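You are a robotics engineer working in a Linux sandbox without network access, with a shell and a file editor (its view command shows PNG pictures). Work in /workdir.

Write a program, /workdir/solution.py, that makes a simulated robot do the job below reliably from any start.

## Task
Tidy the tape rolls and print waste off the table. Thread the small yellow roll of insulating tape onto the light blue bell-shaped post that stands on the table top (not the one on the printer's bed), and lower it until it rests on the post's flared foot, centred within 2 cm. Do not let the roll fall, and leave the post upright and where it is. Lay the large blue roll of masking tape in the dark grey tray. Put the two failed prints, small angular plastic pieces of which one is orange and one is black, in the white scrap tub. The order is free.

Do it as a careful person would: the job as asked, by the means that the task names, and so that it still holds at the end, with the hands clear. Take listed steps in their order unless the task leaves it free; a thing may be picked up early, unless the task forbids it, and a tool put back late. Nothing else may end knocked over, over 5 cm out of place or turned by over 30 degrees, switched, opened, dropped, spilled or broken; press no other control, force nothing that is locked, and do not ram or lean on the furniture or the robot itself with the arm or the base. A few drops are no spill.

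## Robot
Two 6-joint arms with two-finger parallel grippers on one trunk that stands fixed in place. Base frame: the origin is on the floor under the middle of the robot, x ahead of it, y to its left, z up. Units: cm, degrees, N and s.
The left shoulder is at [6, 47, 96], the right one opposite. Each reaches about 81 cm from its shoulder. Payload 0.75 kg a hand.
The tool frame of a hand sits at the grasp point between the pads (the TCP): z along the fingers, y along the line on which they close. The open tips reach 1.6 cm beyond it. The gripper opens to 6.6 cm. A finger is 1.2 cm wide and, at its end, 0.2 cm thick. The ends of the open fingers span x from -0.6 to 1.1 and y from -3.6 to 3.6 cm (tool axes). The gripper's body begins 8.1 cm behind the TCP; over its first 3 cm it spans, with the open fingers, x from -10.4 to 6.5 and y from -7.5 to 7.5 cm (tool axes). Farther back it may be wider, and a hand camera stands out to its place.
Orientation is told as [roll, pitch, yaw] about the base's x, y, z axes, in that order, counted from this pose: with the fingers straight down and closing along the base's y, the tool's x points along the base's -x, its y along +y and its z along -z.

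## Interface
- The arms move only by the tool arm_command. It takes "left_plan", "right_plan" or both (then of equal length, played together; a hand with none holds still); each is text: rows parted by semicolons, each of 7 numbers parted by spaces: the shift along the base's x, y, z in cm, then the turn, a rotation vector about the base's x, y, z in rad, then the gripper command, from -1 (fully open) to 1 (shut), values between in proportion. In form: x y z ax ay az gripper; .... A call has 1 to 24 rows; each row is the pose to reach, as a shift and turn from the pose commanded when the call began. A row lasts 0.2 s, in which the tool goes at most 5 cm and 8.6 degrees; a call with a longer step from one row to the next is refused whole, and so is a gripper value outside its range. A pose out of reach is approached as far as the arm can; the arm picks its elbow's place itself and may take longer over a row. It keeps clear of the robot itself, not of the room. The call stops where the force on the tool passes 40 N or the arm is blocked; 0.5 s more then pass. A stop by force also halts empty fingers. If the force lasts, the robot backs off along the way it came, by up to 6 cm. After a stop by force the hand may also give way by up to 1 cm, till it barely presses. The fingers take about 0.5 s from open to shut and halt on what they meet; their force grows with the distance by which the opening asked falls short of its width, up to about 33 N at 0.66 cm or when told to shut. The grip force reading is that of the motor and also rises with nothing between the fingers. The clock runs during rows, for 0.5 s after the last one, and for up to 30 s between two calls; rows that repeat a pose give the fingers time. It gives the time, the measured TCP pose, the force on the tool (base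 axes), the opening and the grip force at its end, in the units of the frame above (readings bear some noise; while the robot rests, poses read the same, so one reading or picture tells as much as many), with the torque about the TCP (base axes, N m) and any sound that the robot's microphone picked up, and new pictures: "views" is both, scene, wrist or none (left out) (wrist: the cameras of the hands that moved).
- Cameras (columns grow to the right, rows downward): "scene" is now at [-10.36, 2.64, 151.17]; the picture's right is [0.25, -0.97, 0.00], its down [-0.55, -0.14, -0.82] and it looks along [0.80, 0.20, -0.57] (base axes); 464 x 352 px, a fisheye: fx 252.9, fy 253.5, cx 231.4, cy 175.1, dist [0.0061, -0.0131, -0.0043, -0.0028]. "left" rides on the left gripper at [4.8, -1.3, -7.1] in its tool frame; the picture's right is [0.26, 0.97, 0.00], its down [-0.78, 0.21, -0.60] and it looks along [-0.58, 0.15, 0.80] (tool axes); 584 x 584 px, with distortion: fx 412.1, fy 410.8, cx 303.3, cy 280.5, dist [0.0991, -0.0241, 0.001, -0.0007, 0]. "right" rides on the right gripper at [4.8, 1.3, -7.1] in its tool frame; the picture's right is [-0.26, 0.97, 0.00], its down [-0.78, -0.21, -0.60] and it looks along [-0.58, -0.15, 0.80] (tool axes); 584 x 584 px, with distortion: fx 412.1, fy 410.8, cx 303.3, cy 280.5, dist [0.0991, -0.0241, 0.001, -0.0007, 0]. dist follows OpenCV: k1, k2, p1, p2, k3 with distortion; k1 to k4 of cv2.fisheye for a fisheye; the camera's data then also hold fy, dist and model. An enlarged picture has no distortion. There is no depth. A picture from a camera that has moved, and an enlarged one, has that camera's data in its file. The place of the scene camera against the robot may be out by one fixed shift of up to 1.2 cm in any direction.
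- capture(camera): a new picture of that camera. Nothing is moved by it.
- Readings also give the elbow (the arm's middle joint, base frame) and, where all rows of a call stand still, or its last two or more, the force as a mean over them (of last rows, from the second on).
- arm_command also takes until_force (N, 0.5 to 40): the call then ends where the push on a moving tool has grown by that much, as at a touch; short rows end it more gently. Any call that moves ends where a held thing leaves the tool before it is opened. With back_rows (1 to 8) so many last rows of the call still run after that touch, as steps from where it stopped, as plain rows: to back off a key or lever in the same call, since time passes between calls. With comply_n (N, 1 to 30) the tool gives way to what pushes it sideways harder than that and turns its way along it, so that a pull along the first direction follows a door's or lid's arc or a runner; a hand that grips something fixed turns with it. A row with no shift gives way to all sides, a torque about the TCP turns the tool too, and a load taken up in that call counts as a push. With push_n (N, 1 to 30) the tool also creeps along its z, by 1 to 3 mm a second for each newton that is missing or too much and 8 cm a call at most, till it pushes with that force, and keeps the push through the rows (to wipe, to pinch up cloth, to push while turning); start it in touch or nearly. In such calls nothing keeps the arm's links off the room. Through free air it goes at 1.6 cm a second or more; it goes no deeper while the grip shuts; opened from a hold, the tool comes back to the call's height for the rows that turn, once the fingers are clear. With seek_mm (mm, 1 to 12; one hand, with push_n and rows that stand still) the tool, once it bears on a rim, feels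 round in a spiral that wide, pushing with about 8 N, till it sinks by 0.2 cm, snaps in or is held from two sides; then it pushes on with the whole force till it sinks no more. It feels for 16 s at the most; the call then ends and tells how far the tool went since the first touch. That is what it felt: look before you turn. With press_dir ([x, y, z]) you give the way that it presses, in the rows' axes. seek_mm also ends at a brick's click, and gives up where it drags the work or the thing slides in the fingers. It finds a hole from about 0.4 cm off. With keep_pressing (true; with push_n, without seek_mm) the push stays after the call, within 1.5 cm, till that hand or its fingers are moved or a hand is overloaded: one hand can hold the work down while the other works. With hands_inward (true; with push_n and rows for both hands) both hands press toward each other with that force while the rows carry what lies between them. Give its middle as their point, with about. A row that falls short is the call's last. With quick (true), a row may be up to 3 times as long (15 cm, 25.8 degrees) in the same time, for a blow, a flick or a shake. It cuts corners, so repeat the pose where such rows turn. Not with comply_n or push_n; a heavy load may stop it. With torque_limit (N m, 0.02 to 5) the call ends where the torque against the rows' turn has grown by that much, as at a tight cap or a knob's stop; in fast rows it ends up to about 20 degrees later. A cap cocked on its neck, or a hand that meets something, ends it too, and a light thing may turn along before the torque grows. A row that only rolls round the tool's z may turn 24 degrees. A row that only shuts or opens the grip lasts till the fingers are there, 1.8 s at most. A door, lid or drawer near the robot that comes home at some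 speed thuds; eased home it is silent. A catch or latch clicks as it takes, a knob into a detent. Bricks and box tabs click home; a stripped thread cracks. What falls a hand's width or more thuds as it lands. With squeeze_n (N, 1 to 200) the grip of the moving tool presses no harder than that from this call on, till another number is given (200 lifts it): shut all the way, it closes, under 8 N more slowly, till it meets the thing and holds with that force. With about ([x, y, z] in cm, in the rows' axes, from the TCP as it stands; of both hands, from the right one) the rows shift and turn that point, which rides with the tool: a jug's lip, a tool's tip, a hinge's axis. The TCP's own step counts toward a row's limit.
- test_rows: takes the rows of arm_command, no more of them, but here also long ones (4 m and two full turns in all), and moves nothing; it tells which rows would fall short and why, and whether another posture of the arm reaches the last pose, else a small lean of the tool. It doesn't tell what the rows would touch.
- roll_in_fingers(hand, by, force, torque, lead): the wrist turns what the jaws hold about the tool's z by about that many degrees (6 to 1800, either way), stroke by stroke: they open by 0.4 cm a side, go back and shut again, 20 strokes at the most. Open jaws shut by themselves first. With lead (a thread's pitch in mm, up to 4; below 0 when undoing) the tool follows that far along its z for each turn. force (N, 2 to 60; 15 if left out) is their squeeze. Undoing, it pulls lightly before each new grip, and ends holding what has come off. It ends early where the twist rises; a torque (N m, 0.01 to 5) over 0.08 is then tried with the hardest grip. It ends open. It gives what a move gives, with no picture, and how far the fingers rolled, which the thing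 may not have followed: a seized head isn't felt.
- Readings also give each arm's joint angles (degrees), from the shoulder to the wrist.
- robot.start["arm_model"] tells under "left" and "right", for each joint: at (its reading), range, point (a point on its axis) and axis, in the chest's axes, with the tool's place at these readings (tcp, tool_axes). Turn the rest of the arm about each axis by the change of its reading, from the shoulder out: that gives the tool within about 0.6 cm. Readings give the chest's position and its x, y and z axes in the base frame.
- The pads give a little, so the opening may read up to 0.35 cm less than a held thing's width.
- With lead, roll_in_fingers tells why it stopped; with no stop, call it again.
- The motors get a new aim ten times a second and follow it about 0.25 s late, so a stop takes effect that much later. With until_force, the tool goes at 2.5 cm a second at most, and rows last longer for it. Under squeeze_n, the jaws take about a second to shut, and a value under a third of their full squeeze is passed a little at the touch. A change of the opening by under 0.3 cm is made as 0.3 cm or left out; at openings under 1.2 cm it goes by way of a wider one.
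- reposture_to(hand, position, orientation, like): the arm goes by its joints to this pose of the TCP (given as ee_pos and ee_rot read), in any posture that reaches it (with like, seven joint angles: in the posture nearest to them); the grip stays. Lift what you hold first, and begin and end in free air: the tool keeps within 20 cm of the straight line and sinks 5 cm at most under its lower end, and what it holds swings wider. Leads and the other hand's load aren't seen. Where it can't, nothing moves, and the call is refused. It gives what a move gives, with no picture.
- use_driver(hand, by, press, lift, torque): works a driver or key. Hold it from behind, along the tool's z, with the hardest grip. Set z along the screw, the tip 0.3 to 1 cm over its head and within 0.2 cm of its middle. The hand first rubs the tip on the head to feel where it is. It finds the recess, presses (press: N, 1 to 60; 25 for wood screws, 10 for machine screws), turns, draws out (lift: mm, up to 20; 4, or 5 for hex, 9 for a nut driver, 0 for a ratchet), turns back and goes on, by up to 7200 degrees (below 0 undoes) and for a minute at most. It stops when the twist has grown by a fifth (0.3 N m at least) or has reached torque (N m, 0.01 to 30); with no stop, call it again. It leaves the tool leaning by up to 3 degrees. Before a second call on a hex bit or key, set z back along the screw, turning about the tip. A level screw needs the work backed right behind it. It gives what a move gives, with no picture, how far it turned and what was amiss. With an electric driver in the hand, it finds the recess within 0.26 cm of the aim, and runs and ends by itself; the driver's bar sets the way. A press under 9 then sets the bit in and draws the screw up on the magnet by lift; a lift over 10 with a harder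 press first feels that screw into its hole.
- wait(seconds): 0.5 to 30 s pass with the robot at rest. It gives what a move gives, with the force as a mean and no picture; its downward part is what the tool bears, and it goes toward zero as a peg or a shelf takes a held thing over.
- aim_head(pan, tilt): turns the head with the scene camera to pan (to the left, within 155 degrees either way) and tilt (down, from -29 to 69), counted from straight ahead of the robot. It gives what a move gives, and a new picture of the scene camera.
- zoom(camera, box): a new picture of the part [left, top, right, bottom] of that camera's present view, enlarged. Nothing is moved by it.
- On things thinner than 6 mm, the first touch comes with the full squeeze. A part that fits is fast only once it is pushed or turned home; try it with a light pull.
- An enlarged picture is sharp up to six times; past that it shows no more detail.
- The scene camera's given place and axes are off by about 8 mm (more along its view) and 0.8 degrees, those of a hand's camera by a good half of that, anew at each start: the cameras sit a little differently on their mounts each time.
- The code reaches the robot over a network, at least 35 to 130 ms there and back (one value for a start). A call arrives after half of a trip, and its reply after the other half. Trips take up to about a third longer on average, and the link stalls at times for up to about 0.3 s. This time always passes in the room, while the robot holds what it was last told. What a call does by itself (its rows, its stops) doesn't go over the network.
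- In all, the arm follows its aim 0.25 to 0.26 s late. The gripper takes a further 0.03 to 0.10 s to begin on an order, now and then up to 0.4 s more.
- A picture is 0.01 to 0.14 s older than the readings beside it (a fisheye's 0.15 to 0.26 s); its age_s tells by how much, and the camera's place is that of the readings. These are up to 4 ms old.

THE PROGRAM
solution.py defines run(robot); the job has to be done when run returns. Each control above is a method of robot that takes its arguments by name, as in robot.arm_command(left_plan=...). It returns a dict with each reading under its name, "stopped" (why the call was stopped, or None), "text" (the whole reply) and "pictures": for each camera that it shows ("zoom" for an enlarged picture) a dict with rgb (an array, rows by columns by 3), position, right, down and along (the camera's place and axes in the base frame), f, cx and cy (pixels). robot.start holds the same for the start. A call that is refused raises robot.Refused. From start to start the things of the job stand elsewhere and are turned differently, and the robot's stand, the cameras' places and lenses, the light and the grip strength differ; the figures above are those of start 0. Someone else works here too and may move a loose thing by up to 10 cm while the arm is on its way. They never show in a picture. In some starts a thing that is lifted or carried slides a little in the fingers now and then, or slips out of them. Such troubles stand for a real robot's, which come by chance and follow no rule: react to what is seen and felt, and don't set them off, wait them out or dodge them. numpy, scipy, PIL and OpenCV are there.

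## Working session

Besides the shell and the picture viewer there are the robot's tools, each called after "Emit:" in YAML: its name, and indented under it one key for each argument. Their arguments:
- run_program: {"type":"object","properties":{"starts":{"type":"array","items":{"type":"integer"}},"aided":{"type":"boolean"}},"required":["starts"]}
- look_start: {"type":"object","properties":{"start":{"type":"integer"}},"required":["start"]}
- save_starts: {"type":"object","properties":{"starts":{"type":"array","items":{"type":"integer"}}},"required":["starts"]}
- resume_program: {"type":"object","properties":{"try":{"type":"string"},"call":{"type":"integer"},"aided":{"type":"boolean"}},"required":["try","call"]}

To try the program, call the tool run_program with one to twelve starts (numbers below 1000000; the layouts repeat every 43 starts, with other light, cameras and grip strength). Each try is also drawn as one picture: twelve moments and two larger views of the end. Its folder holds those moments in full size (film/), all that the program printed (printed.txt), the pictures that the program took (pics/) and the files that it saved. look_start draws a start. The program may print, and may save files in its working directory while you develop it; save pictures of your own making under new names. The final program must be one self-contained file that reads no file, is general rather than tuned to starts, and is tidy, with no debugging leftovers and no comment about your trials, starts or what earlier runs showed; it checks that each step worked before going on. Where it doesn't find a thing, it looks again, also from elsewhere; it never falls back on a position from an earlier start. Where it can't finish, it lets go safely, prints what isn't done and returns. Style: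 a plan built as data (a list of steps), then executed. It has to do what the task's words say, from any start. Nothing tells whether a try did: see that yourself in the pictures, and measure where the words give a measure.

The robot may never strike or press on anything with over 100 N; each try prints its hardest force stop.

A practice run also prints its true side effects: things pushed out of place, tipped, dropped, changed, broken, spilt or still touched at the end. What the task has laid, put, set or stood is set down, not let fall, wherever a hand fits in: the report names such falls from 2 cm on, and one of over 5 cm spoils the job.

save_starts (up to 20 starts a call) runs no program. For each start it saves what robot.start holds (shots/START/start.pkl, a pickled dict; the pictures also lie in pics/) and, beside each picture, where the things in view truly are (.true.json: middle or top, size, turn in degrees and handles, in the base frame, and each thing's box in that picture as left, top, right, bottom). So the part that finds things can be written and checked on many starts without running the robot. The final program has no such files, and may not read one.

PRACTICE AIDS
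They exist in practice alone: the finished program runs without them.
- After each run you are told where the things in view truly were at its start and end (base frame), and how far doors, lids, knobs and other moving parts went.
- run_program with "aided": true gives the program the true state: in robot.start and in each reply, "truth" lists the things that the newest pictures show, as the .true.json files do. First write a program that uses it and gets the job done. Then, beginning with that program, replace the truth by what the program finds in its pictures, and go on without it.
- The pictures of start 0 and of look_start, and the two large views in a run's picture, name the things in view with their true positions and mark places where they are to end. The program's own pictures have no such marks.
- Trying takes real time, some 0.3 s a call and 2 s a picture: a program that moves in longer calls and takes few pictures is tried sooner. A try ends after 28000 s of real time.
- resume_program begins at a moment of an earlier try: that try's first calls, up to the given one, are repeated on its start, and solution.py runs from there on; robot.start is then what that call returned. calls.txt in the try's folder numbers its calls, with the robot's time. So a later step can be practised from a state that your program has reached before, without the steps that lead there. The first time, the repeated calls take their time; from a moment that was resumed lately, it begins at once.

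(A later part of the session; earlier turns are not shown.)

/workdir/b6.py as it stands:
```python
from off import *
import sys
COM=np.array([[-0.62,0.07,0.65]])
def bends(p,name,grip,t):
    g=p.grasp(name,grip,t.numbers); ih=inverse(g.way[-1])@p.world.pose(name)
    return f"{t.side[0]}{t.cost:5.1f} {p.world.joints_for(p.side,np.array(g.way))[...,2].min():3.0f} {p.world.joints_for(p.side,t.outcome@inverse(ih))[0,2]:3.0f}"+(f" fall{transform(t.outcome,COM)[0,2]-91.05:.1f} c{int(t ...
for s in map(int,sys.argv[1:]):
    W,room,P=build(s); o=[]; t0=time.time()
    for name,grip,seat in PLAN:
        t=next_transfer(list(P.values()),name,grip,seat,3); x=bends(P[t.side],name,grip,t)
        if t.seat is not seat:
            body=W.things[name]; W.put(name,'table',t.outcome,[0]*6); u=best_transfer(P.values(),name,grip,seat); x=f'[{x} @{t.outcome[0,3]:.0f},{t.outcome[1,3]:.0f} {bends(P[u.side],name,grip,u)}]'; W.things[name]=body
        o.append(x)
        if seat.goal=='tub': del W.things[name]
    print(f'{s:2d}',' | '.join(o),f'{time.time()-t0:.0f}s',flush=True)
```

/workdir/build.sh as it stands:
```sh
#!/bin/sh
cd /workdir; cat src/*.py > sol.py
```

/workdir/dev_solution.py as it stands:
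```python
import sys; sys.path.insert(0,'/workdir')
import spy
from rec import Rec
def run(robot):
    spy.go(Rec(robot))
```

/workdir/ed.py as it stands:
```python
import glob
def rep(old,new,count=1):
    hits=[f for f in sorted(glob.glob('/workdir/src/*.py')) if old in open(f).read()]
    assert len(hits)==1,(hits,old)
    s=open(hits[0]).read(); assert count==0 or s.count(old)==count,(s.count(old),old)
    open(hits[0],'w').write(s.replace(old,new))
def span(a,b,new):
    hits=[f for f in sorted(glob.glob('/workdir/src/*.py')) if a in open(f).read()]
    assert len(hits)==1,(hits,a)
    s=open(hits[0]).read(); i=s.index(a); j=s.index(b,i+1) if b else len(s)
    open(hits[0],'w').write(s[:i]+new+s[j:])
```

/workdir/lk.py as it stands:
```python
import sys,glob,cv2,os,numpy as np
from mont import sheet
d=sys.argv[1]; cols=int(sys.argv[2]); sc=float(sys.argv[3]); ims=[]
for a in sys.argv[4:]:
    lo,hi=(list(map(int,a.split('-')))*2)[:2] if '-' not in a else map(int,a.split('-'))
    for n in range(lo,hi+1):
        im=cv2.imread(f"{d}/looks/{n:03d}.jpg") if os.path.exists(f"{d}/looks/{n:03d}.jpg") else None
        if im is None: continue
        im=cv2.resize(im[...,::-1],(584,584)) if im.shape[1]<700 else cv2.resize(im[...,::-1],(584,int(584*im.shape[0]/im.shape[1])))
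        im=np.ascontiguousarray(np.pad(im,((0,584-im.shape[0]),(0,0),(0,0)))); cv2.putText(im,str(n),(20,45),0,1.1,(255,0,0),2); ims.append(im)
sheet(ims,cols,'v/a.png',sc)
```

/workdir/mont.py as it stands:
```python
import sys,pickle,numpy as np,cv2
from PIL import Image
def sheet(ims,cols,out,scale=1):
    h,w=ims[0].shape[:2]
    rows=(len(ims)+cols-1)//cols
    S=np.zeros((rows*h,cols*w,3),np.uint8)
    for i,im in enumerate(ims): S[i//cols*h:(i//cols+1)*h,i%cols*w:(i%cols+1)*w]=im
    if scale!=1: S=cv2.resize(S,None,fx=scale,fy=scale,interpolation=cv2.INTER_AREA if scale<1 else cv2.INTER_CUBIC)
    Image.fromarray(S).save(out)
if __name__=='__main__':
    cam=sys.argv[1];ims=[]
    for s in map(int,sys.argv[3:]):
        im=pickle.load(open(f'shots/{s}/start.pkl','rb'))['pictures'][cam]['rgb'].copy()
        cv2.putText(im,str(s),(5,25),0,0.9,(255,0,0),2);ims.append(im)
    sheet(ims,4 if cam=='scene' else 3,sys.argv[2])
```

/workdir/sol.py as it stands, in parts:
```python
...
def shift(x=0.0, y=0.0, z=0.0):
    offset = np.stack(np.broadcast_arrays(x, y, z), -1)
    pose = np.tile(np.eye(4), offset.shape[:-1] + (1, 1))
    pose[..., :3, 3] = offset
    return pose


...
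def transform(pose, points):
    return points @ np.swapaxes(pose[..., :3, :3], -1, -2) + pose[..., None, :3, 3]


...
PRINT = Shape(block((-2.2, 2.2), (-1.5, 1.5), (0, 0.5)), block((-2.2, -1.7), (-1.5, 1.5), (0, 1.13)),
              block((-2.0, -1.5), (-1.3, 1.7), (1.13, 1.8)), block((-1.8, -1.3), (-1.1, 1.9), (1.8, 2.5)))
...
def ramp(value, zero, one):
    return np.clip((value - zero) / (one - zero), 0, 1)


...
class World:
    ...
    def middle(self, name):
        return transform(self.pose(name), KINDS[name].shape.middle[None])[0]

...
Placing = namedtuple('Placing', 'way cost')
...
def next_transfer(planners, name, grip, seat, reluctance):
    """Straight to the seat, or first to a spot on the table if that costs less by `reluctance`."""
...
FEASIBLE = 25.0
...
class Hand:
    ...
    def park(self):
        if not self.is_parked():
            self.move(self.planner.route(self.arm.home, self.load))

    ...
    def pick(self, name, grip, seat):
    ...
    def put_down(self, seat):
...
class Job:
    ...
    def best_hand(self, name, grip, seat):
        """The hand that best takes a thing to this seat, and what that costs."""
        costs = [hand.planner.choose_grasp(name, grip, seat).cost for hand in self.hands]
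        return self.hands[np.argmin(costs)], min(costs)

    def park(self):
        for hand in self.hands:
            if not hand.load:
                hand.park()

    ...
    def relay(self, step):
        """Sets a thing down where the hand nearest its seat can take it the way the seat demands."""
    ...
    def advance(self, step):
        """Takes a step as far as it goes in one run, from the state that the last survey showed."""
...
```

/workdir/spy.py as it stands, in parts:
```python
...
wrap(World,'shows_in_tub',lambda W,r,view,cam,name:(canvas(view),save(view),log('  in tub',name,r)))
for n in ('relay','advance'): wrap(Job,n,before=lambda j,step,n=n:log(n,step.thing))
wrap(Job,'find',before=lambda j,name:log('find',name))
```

View /workdir/v/a.png

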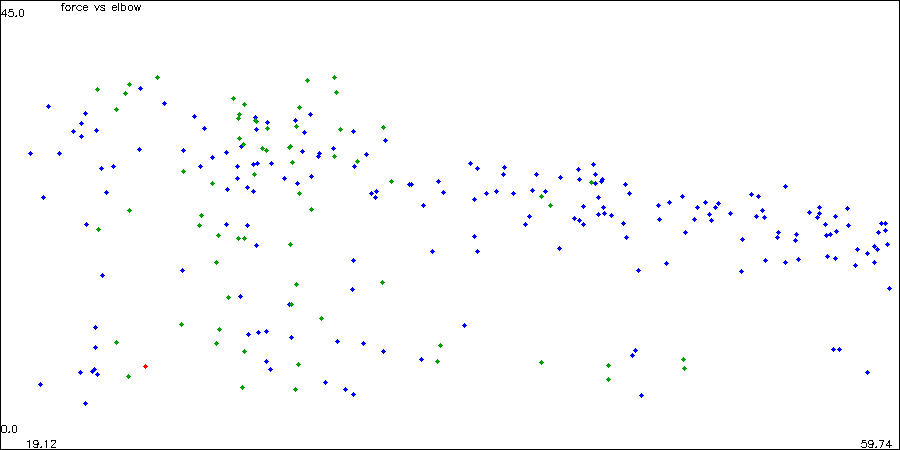

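```bash
cd /workdir; cat > /tmp/e4.py <<'E'
from ed import rep, span
rep("6 * ramp(joints[..., 2], 44, 22) ** 2","5 * ramp(joints[..., 2], 42, 18) ** 2")
rep("middle = transform(in_hand, PRINT.middle[None])[..., 0, :]","centre = transform(in_hand, np.array([[-0.6, 0.1, 0.65]]))[..., 0, :]")
rep("@ shift(*np.moveaxis(-middle, -1, 0)))","@ shift(*np.moveaxis(-centre, -1, 0)))")
rep("return Placing(way, 1.5 * np.maximum(z - self.floor - 1, 0) + 10 * np.maximum(self.floor - lowest, 0))",
"return Placing(way, 0.4 * (z - 1) ** 2 + 10 * np.maximum(self.floor - lowest, 0))")
rep("(1.5, 8), (-70, 70), (0, 60), (-60, 60), (0, 0.8)]","(1, 7), (-70, 70), (0, 60), (-60, 60), (0, 0.8)]")
rep('''    """As low as the hand fits, but with the print's lowest corner above `floor`, for what lies there."""''',
'''    """The print's centre of mass as low as the hand fits, but its corners above `floor`, for what lies there."""''')
rep('''    def advance(self, step):''','''    def advance(self, step):''')
span('    def best_hand(self','    def park(self):\n        for hand','')
span('    def relay(self, step):','    def advance','')
rep('''            hand, cost = self.best_hand(*step)
            if cost > (FEASIBLE if step.thing in self.relayed else step.seat.easy):
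                return self.relay(step)
            hand.pick(*step)
''','''            reluctance = FEASIBLE if step.thing in self.relayed else 3
            transfer = next_transfer([hand.planner for hand in self.hands], *step, reluctance)
            hand = next(hand for hand in self.hands if hand.side == transfer.side)
            hand.pick(step.thing, step.grip, transfer.seat)
            if transfer.seat is not step.seat:
                self.relayed.add(step.thing)
                return hand.put_down(transfer.seat)
''')
E
python /tmp/e4.py; ./build.sh; sed -i "s/for n in ('relay','advance')/for n in ('advance',)/" spy.py
(OMP_NUM_THREADS=1 python b6.py 0 2 4 6 7 10 14 15 16 > /tmp/o1.txt 2>&1 & OMP_NUM_THREADS=1 python b6.py 18 19 22 24 25 26 30 34 39 > /tmp/o2.txt 2>&1; wait); cat /tmp/o1.txt /tmp/o2.txt; cp dev_solution.py solution.py
```

```text
 0 r  5.2  81  42 fall2.3 c0 | r  5.2  66  36 fall3.1 c0 | l  1.0 123  45 | l  1.0 117  95 26s
 2 r  5.1  76  35 fall2.4 c0 | r  7.7  45  37 fall3.3 c0 | l  1.1 120  45 | l  1.0 120  71 26s
 4 r  3.2  26  40 fall1.1 c0 | r  2.4  76  41 fall2.1 c0 | l  1.4 121  45 | r  1.0  46  80 11s
 6 r  4.0  75  49 fall1.7 c0 | r  5.2  41  36 fall3.2 c0 | l  0.7 111  46 | l  1.0 117  97 18s
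 7 r  4.4  38  41 fall1.8 c0 | r  6.0  68  35 fall3.3 c0 | l  0.7 111  46 | l  1.0 110  75 27s
10 l  5.0  38  39 fall2.2 c0 | l  6.7  52  36 fall3.1 c0 | l  0.7 115  46 | l  1.0 104  99 27s
14 r  1.1 102  38 fall1.2 c0 | r  2.8  82  45 fall2.2 c0 | [l  0.0  87  59 @34,6 r  0.6  41  46] | l  2.5  87  58 18s
15 r  6.0  59  37 fall1.9 c1 | l  5.4  40  41 fall2.6 c0 | l  0.4 116  49 | l  1.0 112  70 27s
16 r  4.0  34  39 fall1.8 c0 | r  4.9  93  38 fall2.6 c0 | l  0.8 105  46 | l  1.1 111  64 29s
18 r  1.9  97  37 fall1.7 c0 | r  2.7  91  40 fall2.4 c0 | l 10.8 111  29 | r  1.9  39 105 15s
19 r  7.4  40  45 fall1.9 c1 | r  5.1  66  37 fall3.2 c0 | l  3.3 117  39 | l  3.7  37  69 27s
22 r  1.3  87  37 fall1.2 c0 | r  2.9  88  40 fall2.3 c0 | r  3.2  33  41 | r  1.1  42  76 12s
24 r  2.8 104  37 fall2.2 c0 | r  3.1  91  39 fall2.5 c0 | l  3.8 111  42 | l  1.0  85  66 11s
25 r  4.3  79  38 fall1.3 c0 | l  6.4  50  37 fall2.8 c0 | l  0.7 113  46 | l  1.0 106  91 26s
26 l  4.5  41  40 fall2.2 c0 | r  7.1  64  40 fall3.4 c0 | l  0.4 114  46 | l  1.1  94  98 27s
30 r  0.7  84  44 fall0.9 c0 | r  2.0 102  43 fall2.1 c0 | [l  0.0  84  71 @31,7 r  3.2  69  39] | r  1.0  59  70 18s
34 r  1.8  47  39 fall1.8 c0 | r  2.7  91  40 fall2.3 c0 | l  5.9 107  36 | r  2.2  78  59 16s
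39 r  3.9  51  42 fall1.7 c0 | r  6.4  73  37 fall3.2 c0 | l  0.7 115  46 | l  1.0  98 101 19s
```

Emit:
run_program:
  starts: [44]
  aided: true

```text
start 44: the program ran to its end; ended at 238 s after 136 calls; force stops 0; side effects: none; picture: runs/015_start44/film.png
truly, at the start (base frame, cm): insulating tape middle [42.0, 25.9, 90.9], turned -178.0 degrees; light blue printed post middle [40.1, 14.8, 96.9], turned -90.0 degrees; masking tape middle [45.0, 42.2, 91.2], turned 0.0 degrees; finished parts tray middle [58.5, 15.5, 91.4], turned -88.0 degrees; failed print middle [32.7, -4.5, 91.3], turned 5.0 degrees; scrap tub middle [51.7, -1.4, 93.5], turned 1.0 degrees; failed print middle [36.2, -13.3, 91.3], turned -80.0 degrees; bed cleaner spray middle [57.0, -29.0, 101.2], turned 60.0 degrees; stop key middle [65.4, 30.7, 106.1], slid to -0.0 (shut 0.0, open 0.3); feed key middle [65.4, 30.7, 103.0], slid to -0.0 (shut 0.0, open 0.3); print key middle [65.4, 34.3, 106.1], slid to -0.0 (shut 0.0, open 0.3); heat key middle [65.4, 34.3, 103.0], slid to -0.0 (shut 0.0, open 0.3); home key middle [65.4, 30.7, 99.9], slid to -0.0 (shut 0.0, open 0.3); bed key middle [65.4, 34.3, 99.9], slid to -0.0 (shut 0.0, open 0.3); printer power switch middle [65.2, 34.3, 96.7], turned to 14.0 degrees (shut -14.0, open 14.0)
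truly, at the end (base frame, cm): insulating tape middle [40.1, 14.7, 95.8], turned 169.0 degrees; light blue printed post middle [40.1, 14.7, 96.9], turned -90.0 degrees; masking tape middle [58.7, 15.7, 91.6], turned -5.0 degrees; finished parts tray middle [58.5, 15.5, 91.4], turned -88.0 degrees; scrap tub middle [51.8, -1.2, 93.5], turned 1.0 degrees; bed cleaner spray trigger middle [55.5, -31.7, 108.0], turned to -0.0 degrees (shut 0.0, open 20.0); bed cleaner spray middle [57.0, -29.0, 101.2], turned 60.0 degrees; pliers middle [57.3, 46.0, 90.8], turned 82.0 degrees
truly, parts that move: stop key slides from 0 (shut) to 3 (open) mm: -0 at the start, -0 to -0 on the way, -0 at the end; feed key slides from 0 (shut) to 3 (open) mm: -0 at the start, -0 to -0 on the way, -0 at the end; print key slides from 0 (shut) to 3 (open) mm: -0 at the start, -0 to -0 on the way, -0 at the end; heat key slides from 0 (shut) to 3 (open) mm: -0 at the start, -0 to -0 on the way, -0 at the end; home key slides from 0 (shut) to 3 (open) mm: -0 at the start, -0 to -0 on the way, -0 at the end; bed key slides from 0 (shut) to 3 (open) mm: -0 at the start, -0 to -0 on the way, -0 at the end; printer power switch turns from -14 (shut) to 14 (open) degrees: 14 at the start, 14 to 14 on the way, 14 at the end; bed cleaner spray trigger turns from 0 (shut) to 20 (open) degrees: -0 at the start, -0 to -0 on the way, -0 at the end
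```

View /workdir/runs/015_start44/film.png

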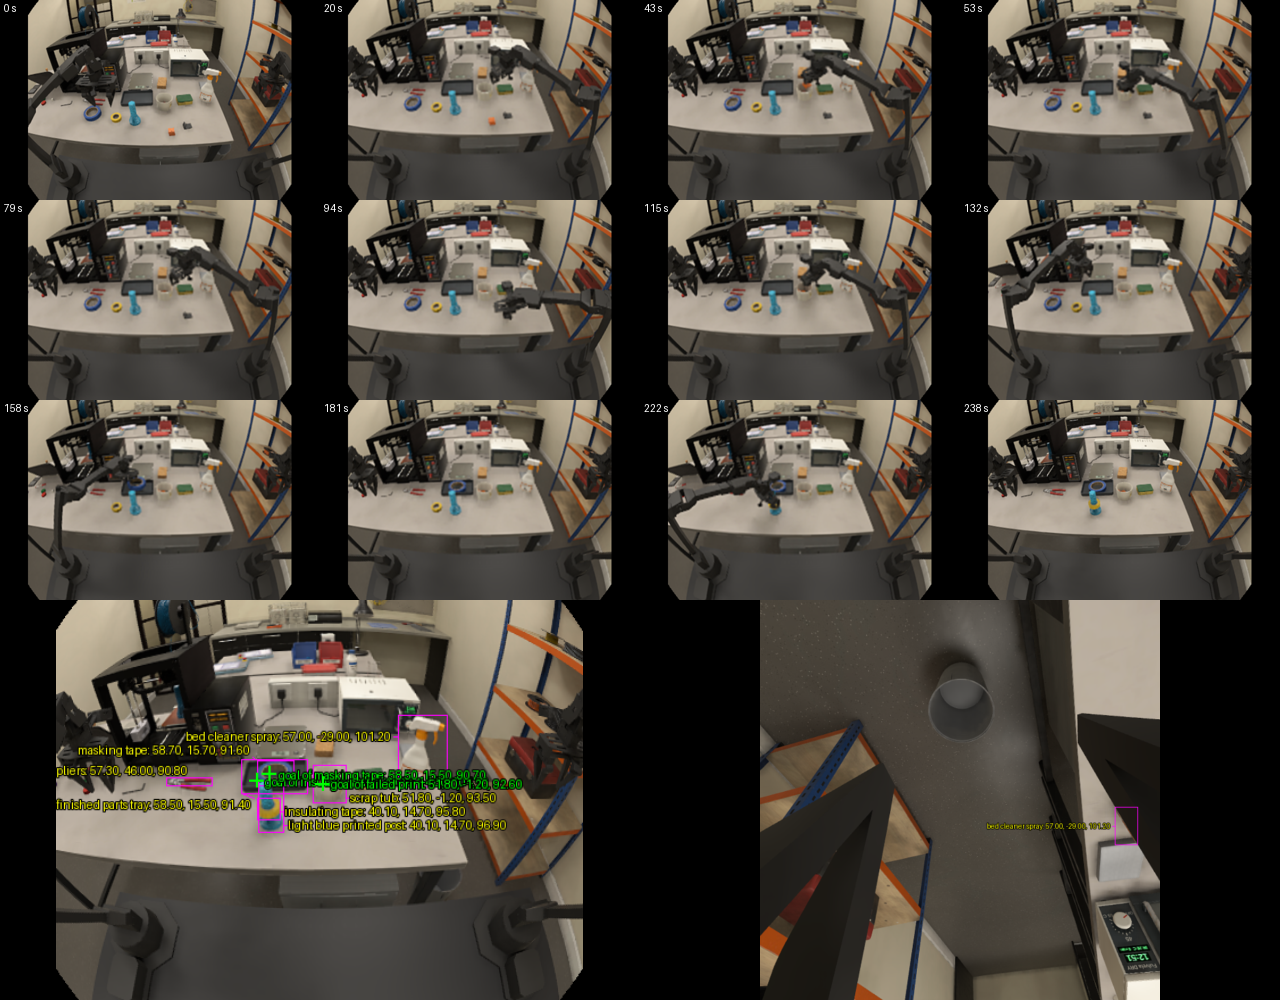

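```bash
cd /workdir; cut -c1-200 runs/015_start44/log.txt
```

```text
  6   look h 
  6    search post True 1.00 [38.7 13.1 90.1] yaw 0
  6    search masking tape True 1.00 [45.7 41.5 90.0] yaw 0
  6    search insulating tape True 0.96 [43.1 25.2 90.0] yaw -0
  6    search orange print True 1.00 [33.5 -5.7 90.0] yaw 4
  6    search tub True 1.00 [52.4 -2.3 90.0] yaw 0
  6    search tray True 0.88 [59.4 14.7 90.0] yaw 92
  6    search black print True 0.99 [36.4 -14.2 90.0] yaw -80
  6 advance orange print
  6 grasp left orange print 3.8 [2.1 38.4 0.4]
  6 grasp right orange print 2.6 [0.5 7.3 0.3]
  6 inspect right tub
  7   travel r [46.1 -8.2 106.4] err [-0.21 0.05 0.41] 0.8deg q [44 37 43 -0 78 0] w 6.60
  8   look r fing+0.95/5 tub+1.00/1 tray+0.98/1
  8 inspect right orange print
  9   travel r [31.8 -7.3 105.3] err [-0.15 0.09 0.12] 0.2deg q [57 36 45 -0 101 -1] w 6.60
 10   look r fing+0.95/1 post+1.00/2 mask+1.00/1 insu+1.00/4 oran+0.99/5 tub+1.00/1 tray+0.87/2 blac+0.99/3
 10 grasp right orange print 2.8 [0.8 19.7 -0.2]
 11   travel r [31.8 -5.3 97.1] err [0.02 -0.03 0.18] 0.4deg q [53 29 74 14 64 -49] w 6.60
 12   look r fing NO0.67/1 post+1.00/3 mask+0.98/2 insu+1.00/2 oran+0.93/1
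 13   grip 2.8 -> 2.79
 14   slide r [31.9 -4.8 93.1] err [-0.08 0.01 0.10] 0.2deg q [53 32 78 16 58 -51] w 2.79
 15   look r mask+0.83/2 oran+0.92/1
 16   grip 0.0 -> 1.65
 17   slide r [31.9 -4.6 97.1] err [-0.04 -0.02 0.07] 0.2deg q [53 29 73 15 64 -49] w 1.65
 18   look r oran+0.94/2 inhand [1.22 -1.20 2.88] up [-0.33 0.04 -0.94] relerr [0.10 -0.02 -0.02]
 18 placing right orange print 2.8 [0.5 1.2 3.4 6.4 32.7 14.5 0.5]
 19   travel r [49.6 -2.5 102.7] err [0.05 -0.03 0.15] 0.2deg q [44 45 41 4 63 5] w 1.65
 20   look r oran+0.94/0 tub+1.00/1 tray+0.81/2 inhand [1.21 -1.18 2.90] up [-0.32 0.04 -0.94] relerr [0.12 0.02 -0.05]
 21   look h oran+1.00/0 post+0.99/3 tub+1.00/3 tray+0.75/1 blac+0.98/2 inhand [1.23 -1.19 2.86] up [-0.32 0.04 -0.95] relerr [0.08 -0.04 -0.02]
 22   slide r [50.5 -1.7 100.4] err [-0.06 -0.03 -0.11] 0.2deg q [44 48 40 4 61 5] w 1.65
 23   look r oran+0.93/0 tub+0.74/2 tray+0.57/1 inhand [1.23 -1.20 2.86] up [-0.32 0.04 -0.95] relerr [0.10 -0.02 -0.04]
 24   slide r [51.4 -0.9 98.0] err [0.02 -0.11 -0.10] 0.3deg q [44 52 38 5 60 5] w 1.65
 25   look r oran+0.93/0 inhand [1.25 -1.19 2.87] up [-0.31 0.04 -0.95] relerr [0.08 0.04 -0.09]
 26   slide r [52.3 -0.3 96.0] err [-0.07 -0.08 -0.11] 0.4deg q [44 55 36 5 58 4] w 1.65
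 27   look r oran+0.65/0 inhand [1.22 -1.19 2.88] up [-0.31 0.04 -0.95] relerr [0.13 0.02 -0.11]
 28   grip 2.6 -> 2.64
 29   slide r [51.5 -0.9 98.1] err [0.02 -0.02 0.06] 0.4deg q [44 52 37 4 60 5] w 2.64
 30   slide r [50.5 -1.7 100.4] err [0.11 0.01 0.11] 0.2deg q [44 49 39 4 62 5] w 2.64
 31   slide r [49.6 -2.4 102.8] err [-0.05 0.08 0.17] 0.2deg q [44 45 40 4 64 6] w 2.64
 32   grip 6.6 -> 6.60
 33   in tub orange print True
 37   look h post+1.00/2 mask+1.00/2 insu+0.92/21 tub+1.00/0 tray+0.88/1 blac+0.99/3
 37 advance black print
 37 grasp left black print 7.8 [3.6 39.9 -0.1]
 37 grasp right black print 3.4 [0.8 20.4 0.5]
 37 inspect right tub
 38   travel r [46.1 -7.5 106.2] err [-0.00 0.06 0.13] 0.4deg q [45 39 42 0 79 -2] w 6.60
 39   look r fing+0.98/1 tub+1.00/1 tray+0.96/1
 39 inspect right black print
 40   travel r [34.9 -15.4 105.1] err [-0.01 0.10 0.30] 0.6deg q [48 25 62 0 95 -2] w 6.60
 41   look r fing+0.98/1 tub+1.00/1 tray+0.82/1 blac+0.99/3
 41 grasp right black print 3.4 [0.3 21.6 -0.4]
 42   travel r [36.0 -12.2 97.1] err [0.03 0.03 0.31] 0.2deg q [56 22 83 -18 61 51] w 6.60
 43   look r fing+1.00/1 tub+1.00/7 blac+0.94/2
 44   grip 2.8 -> 2.79
 45   slide r [36.5 -12.1 93.2] err [0.01 0.05 0.24] 0.4deg q [55 25 87 -19 55 53] w 2.79
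 46   look r blac+0.89/1
 47   grip 0.0 -> 1.20
 48   slide r [36.6 -12.1 97.4] err [-0.05 0.01 0.07] 0.2deg q [55 23 83 -17 61 50] w 1.20
 49   look r blac+0.92/1 inhand [1.39 -1.20 3.02] up [-0.36 0.01 -0.93] relerr [0.05 -0.04 -0.03]
 49 placing right black print 2.8 [0.3 0.3 3.6 3.2 31.7 5.3 0.4]
 50   travel r [50.2 -2.8 102.8] err [-0.03 -0.01 0.02] 0.1deg q [44 47 38 2 66 -0] w 1.20
 51   look r blac+0.85/0 tub+1.00/1 tray+0.69/1 inhand [1.37 -1.14 3.06] up [-0.35 0.02 -0.94] relerr [0.13 -0.00 -0.07]
 52   look h blac+1.00/1 post+1.00/2 tub+1.00/3 tray+0.72/2 inhand [1.40 -1.14 2.99] up [-0.35 0.01 -0.94] relerr [0.09 -0.06 -0.02]
 53   slide r [50.8 -2.3 100.6] err [-0.04 -0.07 -0.04] 0.1deg q [44 48 39 2 62 -0] w 1.20
 54   look r blac+0.91/0 tub+0.80/2 inhand [1.39 -1.17 3.02] up [-0.35 0.01 -0.94] relerr [0.13 0.01 -0.07]
 55   slide r [51.4 -1.8 98.4] err [0.04 -0.19 -0.27] 0.4deg q [44 51 40 2 60 -1] w 1.20
 56   look r blac+0.84/0 inhand [1.35 -1.14 2.98] up [-0.35 0.01 -0.94] relerr [0.06 0.06 -0.02]
 57   slide r [51.9 -1.3 96.4] err [0.10 0.06 0.97] 1.0deg q [44 52 39 2 58 -1] w 1.20
 58   look r blac+0.86/0 inhand [1.35 -1.17 2.97] up [-0.35 0.01 -0.94] relerr [0.18 0.06 0.05]
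 59   grip 2.2 -> 2.19
 60   slide r [51.4 -1.8 98.3] err [-0.04 -0.01 0.14] 0.4deg q [44 50 40 2 60 -1] w 2.19
 61   slide r [50.8 -2.4 100.6] err [0.02 0.03 0.23] 0.5deg q [44 48 39 2 62 -1] w 2.19
 62   slide r [50.2 -2.9 102.9] err [-0.00 0.07 0.08] 0.3deg q [44 46 38 2 65 -1] w 2.19
 63   grip 6.6 -> 6.60
 64   in tub black print True
 68   look h post+1.00/2 mask+1.00/2 insu+0.91/20 tub+1.00/10 tray+0.90/1
 68 advance masking tape
 68 grasp left masking tape 0.8 [6.9 20.7 0.3]
 68 grasp right masking tape 1245.1 [-17.9 48.0 -0.7]
 68 inspect left tray
 69   travel l [52.1 19.9 106.9] err [0.01 -0.01 0.04] 0.2deg q [-30 38 41 -1 86 2] w 6.60
 70   look l fing+0.93/3 tray+0.97/5
 70 inspect left masking tape
 71   travel l [42.3 42.8 105.2] err [0.04 0.15 -0.00] 0.2deg q [-8 12 80 2 88 -3] w 6.60
 72   look l fing+1.00/2 mask+1.00/3
 72 grasp left masking tape 0.7 [4.2 19.4 0.4]
 73   travel l [45.8 47.0 96.3] err [0.00 0.02 0.26] 0.2deg q [-0 9 102 -0 49 0] w 6.60
 74   look l fing+0.98/2 mask+1.00/1
 75   grip 3.6 -> 3.60
 76   slide l [45.7 47.0 92.3] err [0.01 0.06 0.09] 0.2deg q [-0 12 107 -0 41 1] w 3.60
 77   look l mask+1.00/0
 78   grip 0.0 -> 1.71
 79   slide l [45.7 47.1 96.4] err [-0.10 -0.01 0.02] 0.1deg q [-0 9 103 0 49 0] w 1.71
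 80   look l  inhand [1.04 -4.64 2.16] up [-0.33 0.00 -0.94] relerr [-0.48 0.11 -0.04]
 80 placing left masking tape 0.4 [18.6 0.3]
 82   travel l [60.1 20.4 98.7] err [0.04 -0.09 -0.33] 0.3deg q [-29 51 35 7 75 -19] w 1.71
 83   look l tray+1.00/3 inhand [1.04 -4.64 2.16] up [-0.33 0.00 -0.94] relerr [-0.23 0.20 -0.08]
 84   look h mask+1.00/2 post+1.00/2 insu+0.83/21 tub+1.00/9 tray+0.76/1 inhand [0.83 -4.83 2.15] up [-0.36 0.01 -0.93] relerr [-0.04 -0.05 0.02]
 85   slide l [59.9 20.6 95.8] err [0.02 -0.02 -0.10] 0.4deg q [-29 49 44 7 68 -20] w 1.71
 86   look l mask+0.85/1 tray+0.82/0 inhand [0.75 -4.68 2.12] up [-0.34 0.02 -0.94] relerr [-0.03 0.05 0.11]
 87   slide l [59.8 20.5 93.9] err [0.02 0.05 -0.39] 0.3deg q [-29 51 45 8 66 -20] w 1.71
 88   look l mask+0.81/0 inhand [0.71 -4.68 2.15] up [-0.34 0.02 -0.94] relerr [0.04 0.08 0.14]
 89   slide l [59.8 20.5 92.6] err [0.15 0.01 0.15] 0.4deg q [-29 51 46 8 64 -21] w 1.71
 90   look l mask+0.85/0 inhand [0.67 -4.69 2.16] up [-0.34 0.02 -0.94] relerr [0.10 0.12 -0.00]
 91   grip 2.7 -> 2.70
 92   slide l [59.8 20.5 94.0] err [-0.10 -0.03 0.09] 0.2deg q [-29 50 45 8 67 -20] w 2.70
 93   slide l [59.8 20.5 95.8] err [0.04 0.05 0.19] 0.2deg q [-29 50 42 7 70 -20] w 2.70
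 94   slide l [59.8 20.5 98.6] err [-0.00 0.08 -0.14] 0.2deg q [-29 50 36 7 75 -19] w 2.70
 95   grip 6.6 -> 6.60
 95 inspect left masking tape
 96   travel l [52.2 20.1 106.7] err [0.08 -0.03 0.25] 0.4deg q [-31 37 41 1 86 -1] w 6.60
 97   look l fing+0.88/1 mask+0.96/0 tray+0.95/4
101   look h post+1.00/2 mask+0.97/9 insu+0.93/19 tub+1.00/4 tray+0.93/0
101 advance insulating tape
101 grasp left insulating tape 1.0 [-1.3 25.3]
101 grasp right insulating tape 468.2 [-16.4 48.0]
101 inspect left post
102   travel l [37.3 17.8 112.8] err [0.07 0.07 0.02] 0.2deg q [-44 26 45 1 107 -2] w 6.60
103   look l fing+0.97/2 post+1.00/11 mask+0.97/3 insu+0.86/1 tub+0.97/13 tray+0.85/5
103 inspect left insulating tape
104   travel l [38.6 28.3 105.0] err [0.01 0.02 0.19] 0.5deg q [-30 10 82 1 82 -1] w 6.60
105   look l fing+0.97/1 post+0.86/1 mask+0.96/1 insu+0.92/5 tray+0.99/3
105 grasp left insulating tape 1.0 [-1.4 25.3]
106   travel l [40.1 27.3 96.0] err [-0.08 0.00 -0.03] 0.2deg q [-30 6 109 -0 40 -0] w 6.60
107   look l fing+1.00/1 mask+0.99/2 insu+0.96/1 tray+0.90/1
107   grip 6.6 -> 6.60
108   slide l [40.3 27.2 92.1] err [0.04 0.03 0.14] 0.1deg q [-30 10 112 -1 33 0] w 6.60
109   look l fing+1.00/1 mask+0.97/1 insu+0.87/1 tray+0.79/0
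110   slide l [42.2 26.1 92.0] err [-0.00 0.04 -0.04] 0.1deg q [-30 14 108 -0 33 -0] w 6.60
111   look l fing+1.00/1 mask+0.99/0 insu+0.95/0 tray+0.81/0
112   grip 0.0 -> 6.06
113   slide l [42.2 26.1 96.0] err [-0.03 0.00 0.05] 0.2deg q [-30 10 103 -0 41 -1] w 6.06
114   look l insu+0.90/0 mask+0.98/1 tray+0.96/1 inhand [0.73 0.02 2.02] up [-0.42 0.00 -0.91] relerr [0.01 0.09 -0.07]
114 placing left insulating tape 0.0 [-2.0]
115   travel l [40.3 14.9 109.0] err [-0.11 -0.04 0.12] 0.3deg q [-43 16 71 -0 69 -0] w 6.06
116   look l insu+0.94/0 mask+0.99/2 inhand [0.76 -0.01 2.04] up [-0.42 -0.00 -0.91] relerr [0.05 0.06 -0.06]
117   look h insu+0.96/2 post+1.00/2 mask+1.00/5 tub+1.00/2 tray+0.90/2 inhand [0.74 -0.03 2.06] up [-0.42 -0.00 -0.91] relerr [0.07 -0.00 -0.07]
118   slide l [40.3 15.0 106.5] err [0.02 -0.03 0.29] 0.2deg q [-43 15 76 -0 63 0] w 6.06
119   look l insu+0.93/0 mask+0.99/2 inhand [0.76 0.03 2.03] up [-0.42 -0.00 -0.91] relerr [0.03 0.03 -0.04]
120   slide l [40.3 14.9 104.5] err [0.06 -0.07 0.12] 0.3deg q [-43 16 80 -0 59 -0] w 6.06
121   look l insu+0.93/0 mask+0.92/1 tub+1.00/2 inhand [0.75 0.02 2.03] up [-0.43 0.00 -0.90] relerr [0.05 0.03 -0.01]
122   slide l [40.3 14.9 100.5] err [0.01 -0.11 -0.01] 0.2deg q [-43 17 86 -0 51 -0] w 6.06
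123   look l insu+0.88/0 post+0.96/2 tub+1.00/0 inhand [0.77 0.01 2.02] up [-0.42 -0.00 -0.91] relerr [-0.06 0.10 -0.03]
124   slide l [40.4 14.9 96.9] err [-0.01 -0.04 0.04] 0.2deg q [-43 19 90 -0 45 0] w 6.06
125   look l insu+0.84/0 post+0.93/1 tub+1.00/1 inhand [0.75 0.05 2.02] up [-0.41 -0.00 -0.91] relerr [0.00 -0.00 -0.01]
126   grip 6.6 -> 6.60
127   slide l [40.4 14.9 100.6] err [-0.02 0.07 0.03] 0.1deg q [-43 17 86 -1 52 1] w 6.60
128   slide l [40.4 14.9 104.6] err [-0.13 0.06 0.04] 0.2deg q [-43 16 80 -1 60 0] w 6.60
129   slide l [40.4 14.9 106.6] err [-0.09 0.07 -0.03] 0.2deg q [-43 16 76 -1 64 0] w 6.60
130   slide l [40.4 14.9 109.1] err [0.04 0.18 -0.04] 0.5deg q [-43 16 71 0 68 -0] w 6.60
130   grip 6.6 -> 6.60
130 inspect left insulating tape
131   travel l [32.9 22.0 108.5] err [0.03 0.01 0.25] 0.2deg q [-43 -5 95 0 63 -2] w 6.60
132   look l fing+0.98/1 post+1.00/3 mask+1.00/3 insu+1.00/0 tub+1.00/4 tray+0.86/1
136   look h post+1.00/1 mask+0.95/9 insu+1.00/1 tub+1.00/1 tray+0.88/1
136 end real 312s cpu 38s
```

```bash
cd /workdir; python lk.py runs/015_start44 4 0.68 27 33 58 64 80 83 84 86 111 116 117 119 121 123 125 132
```

```text
(no output)
```

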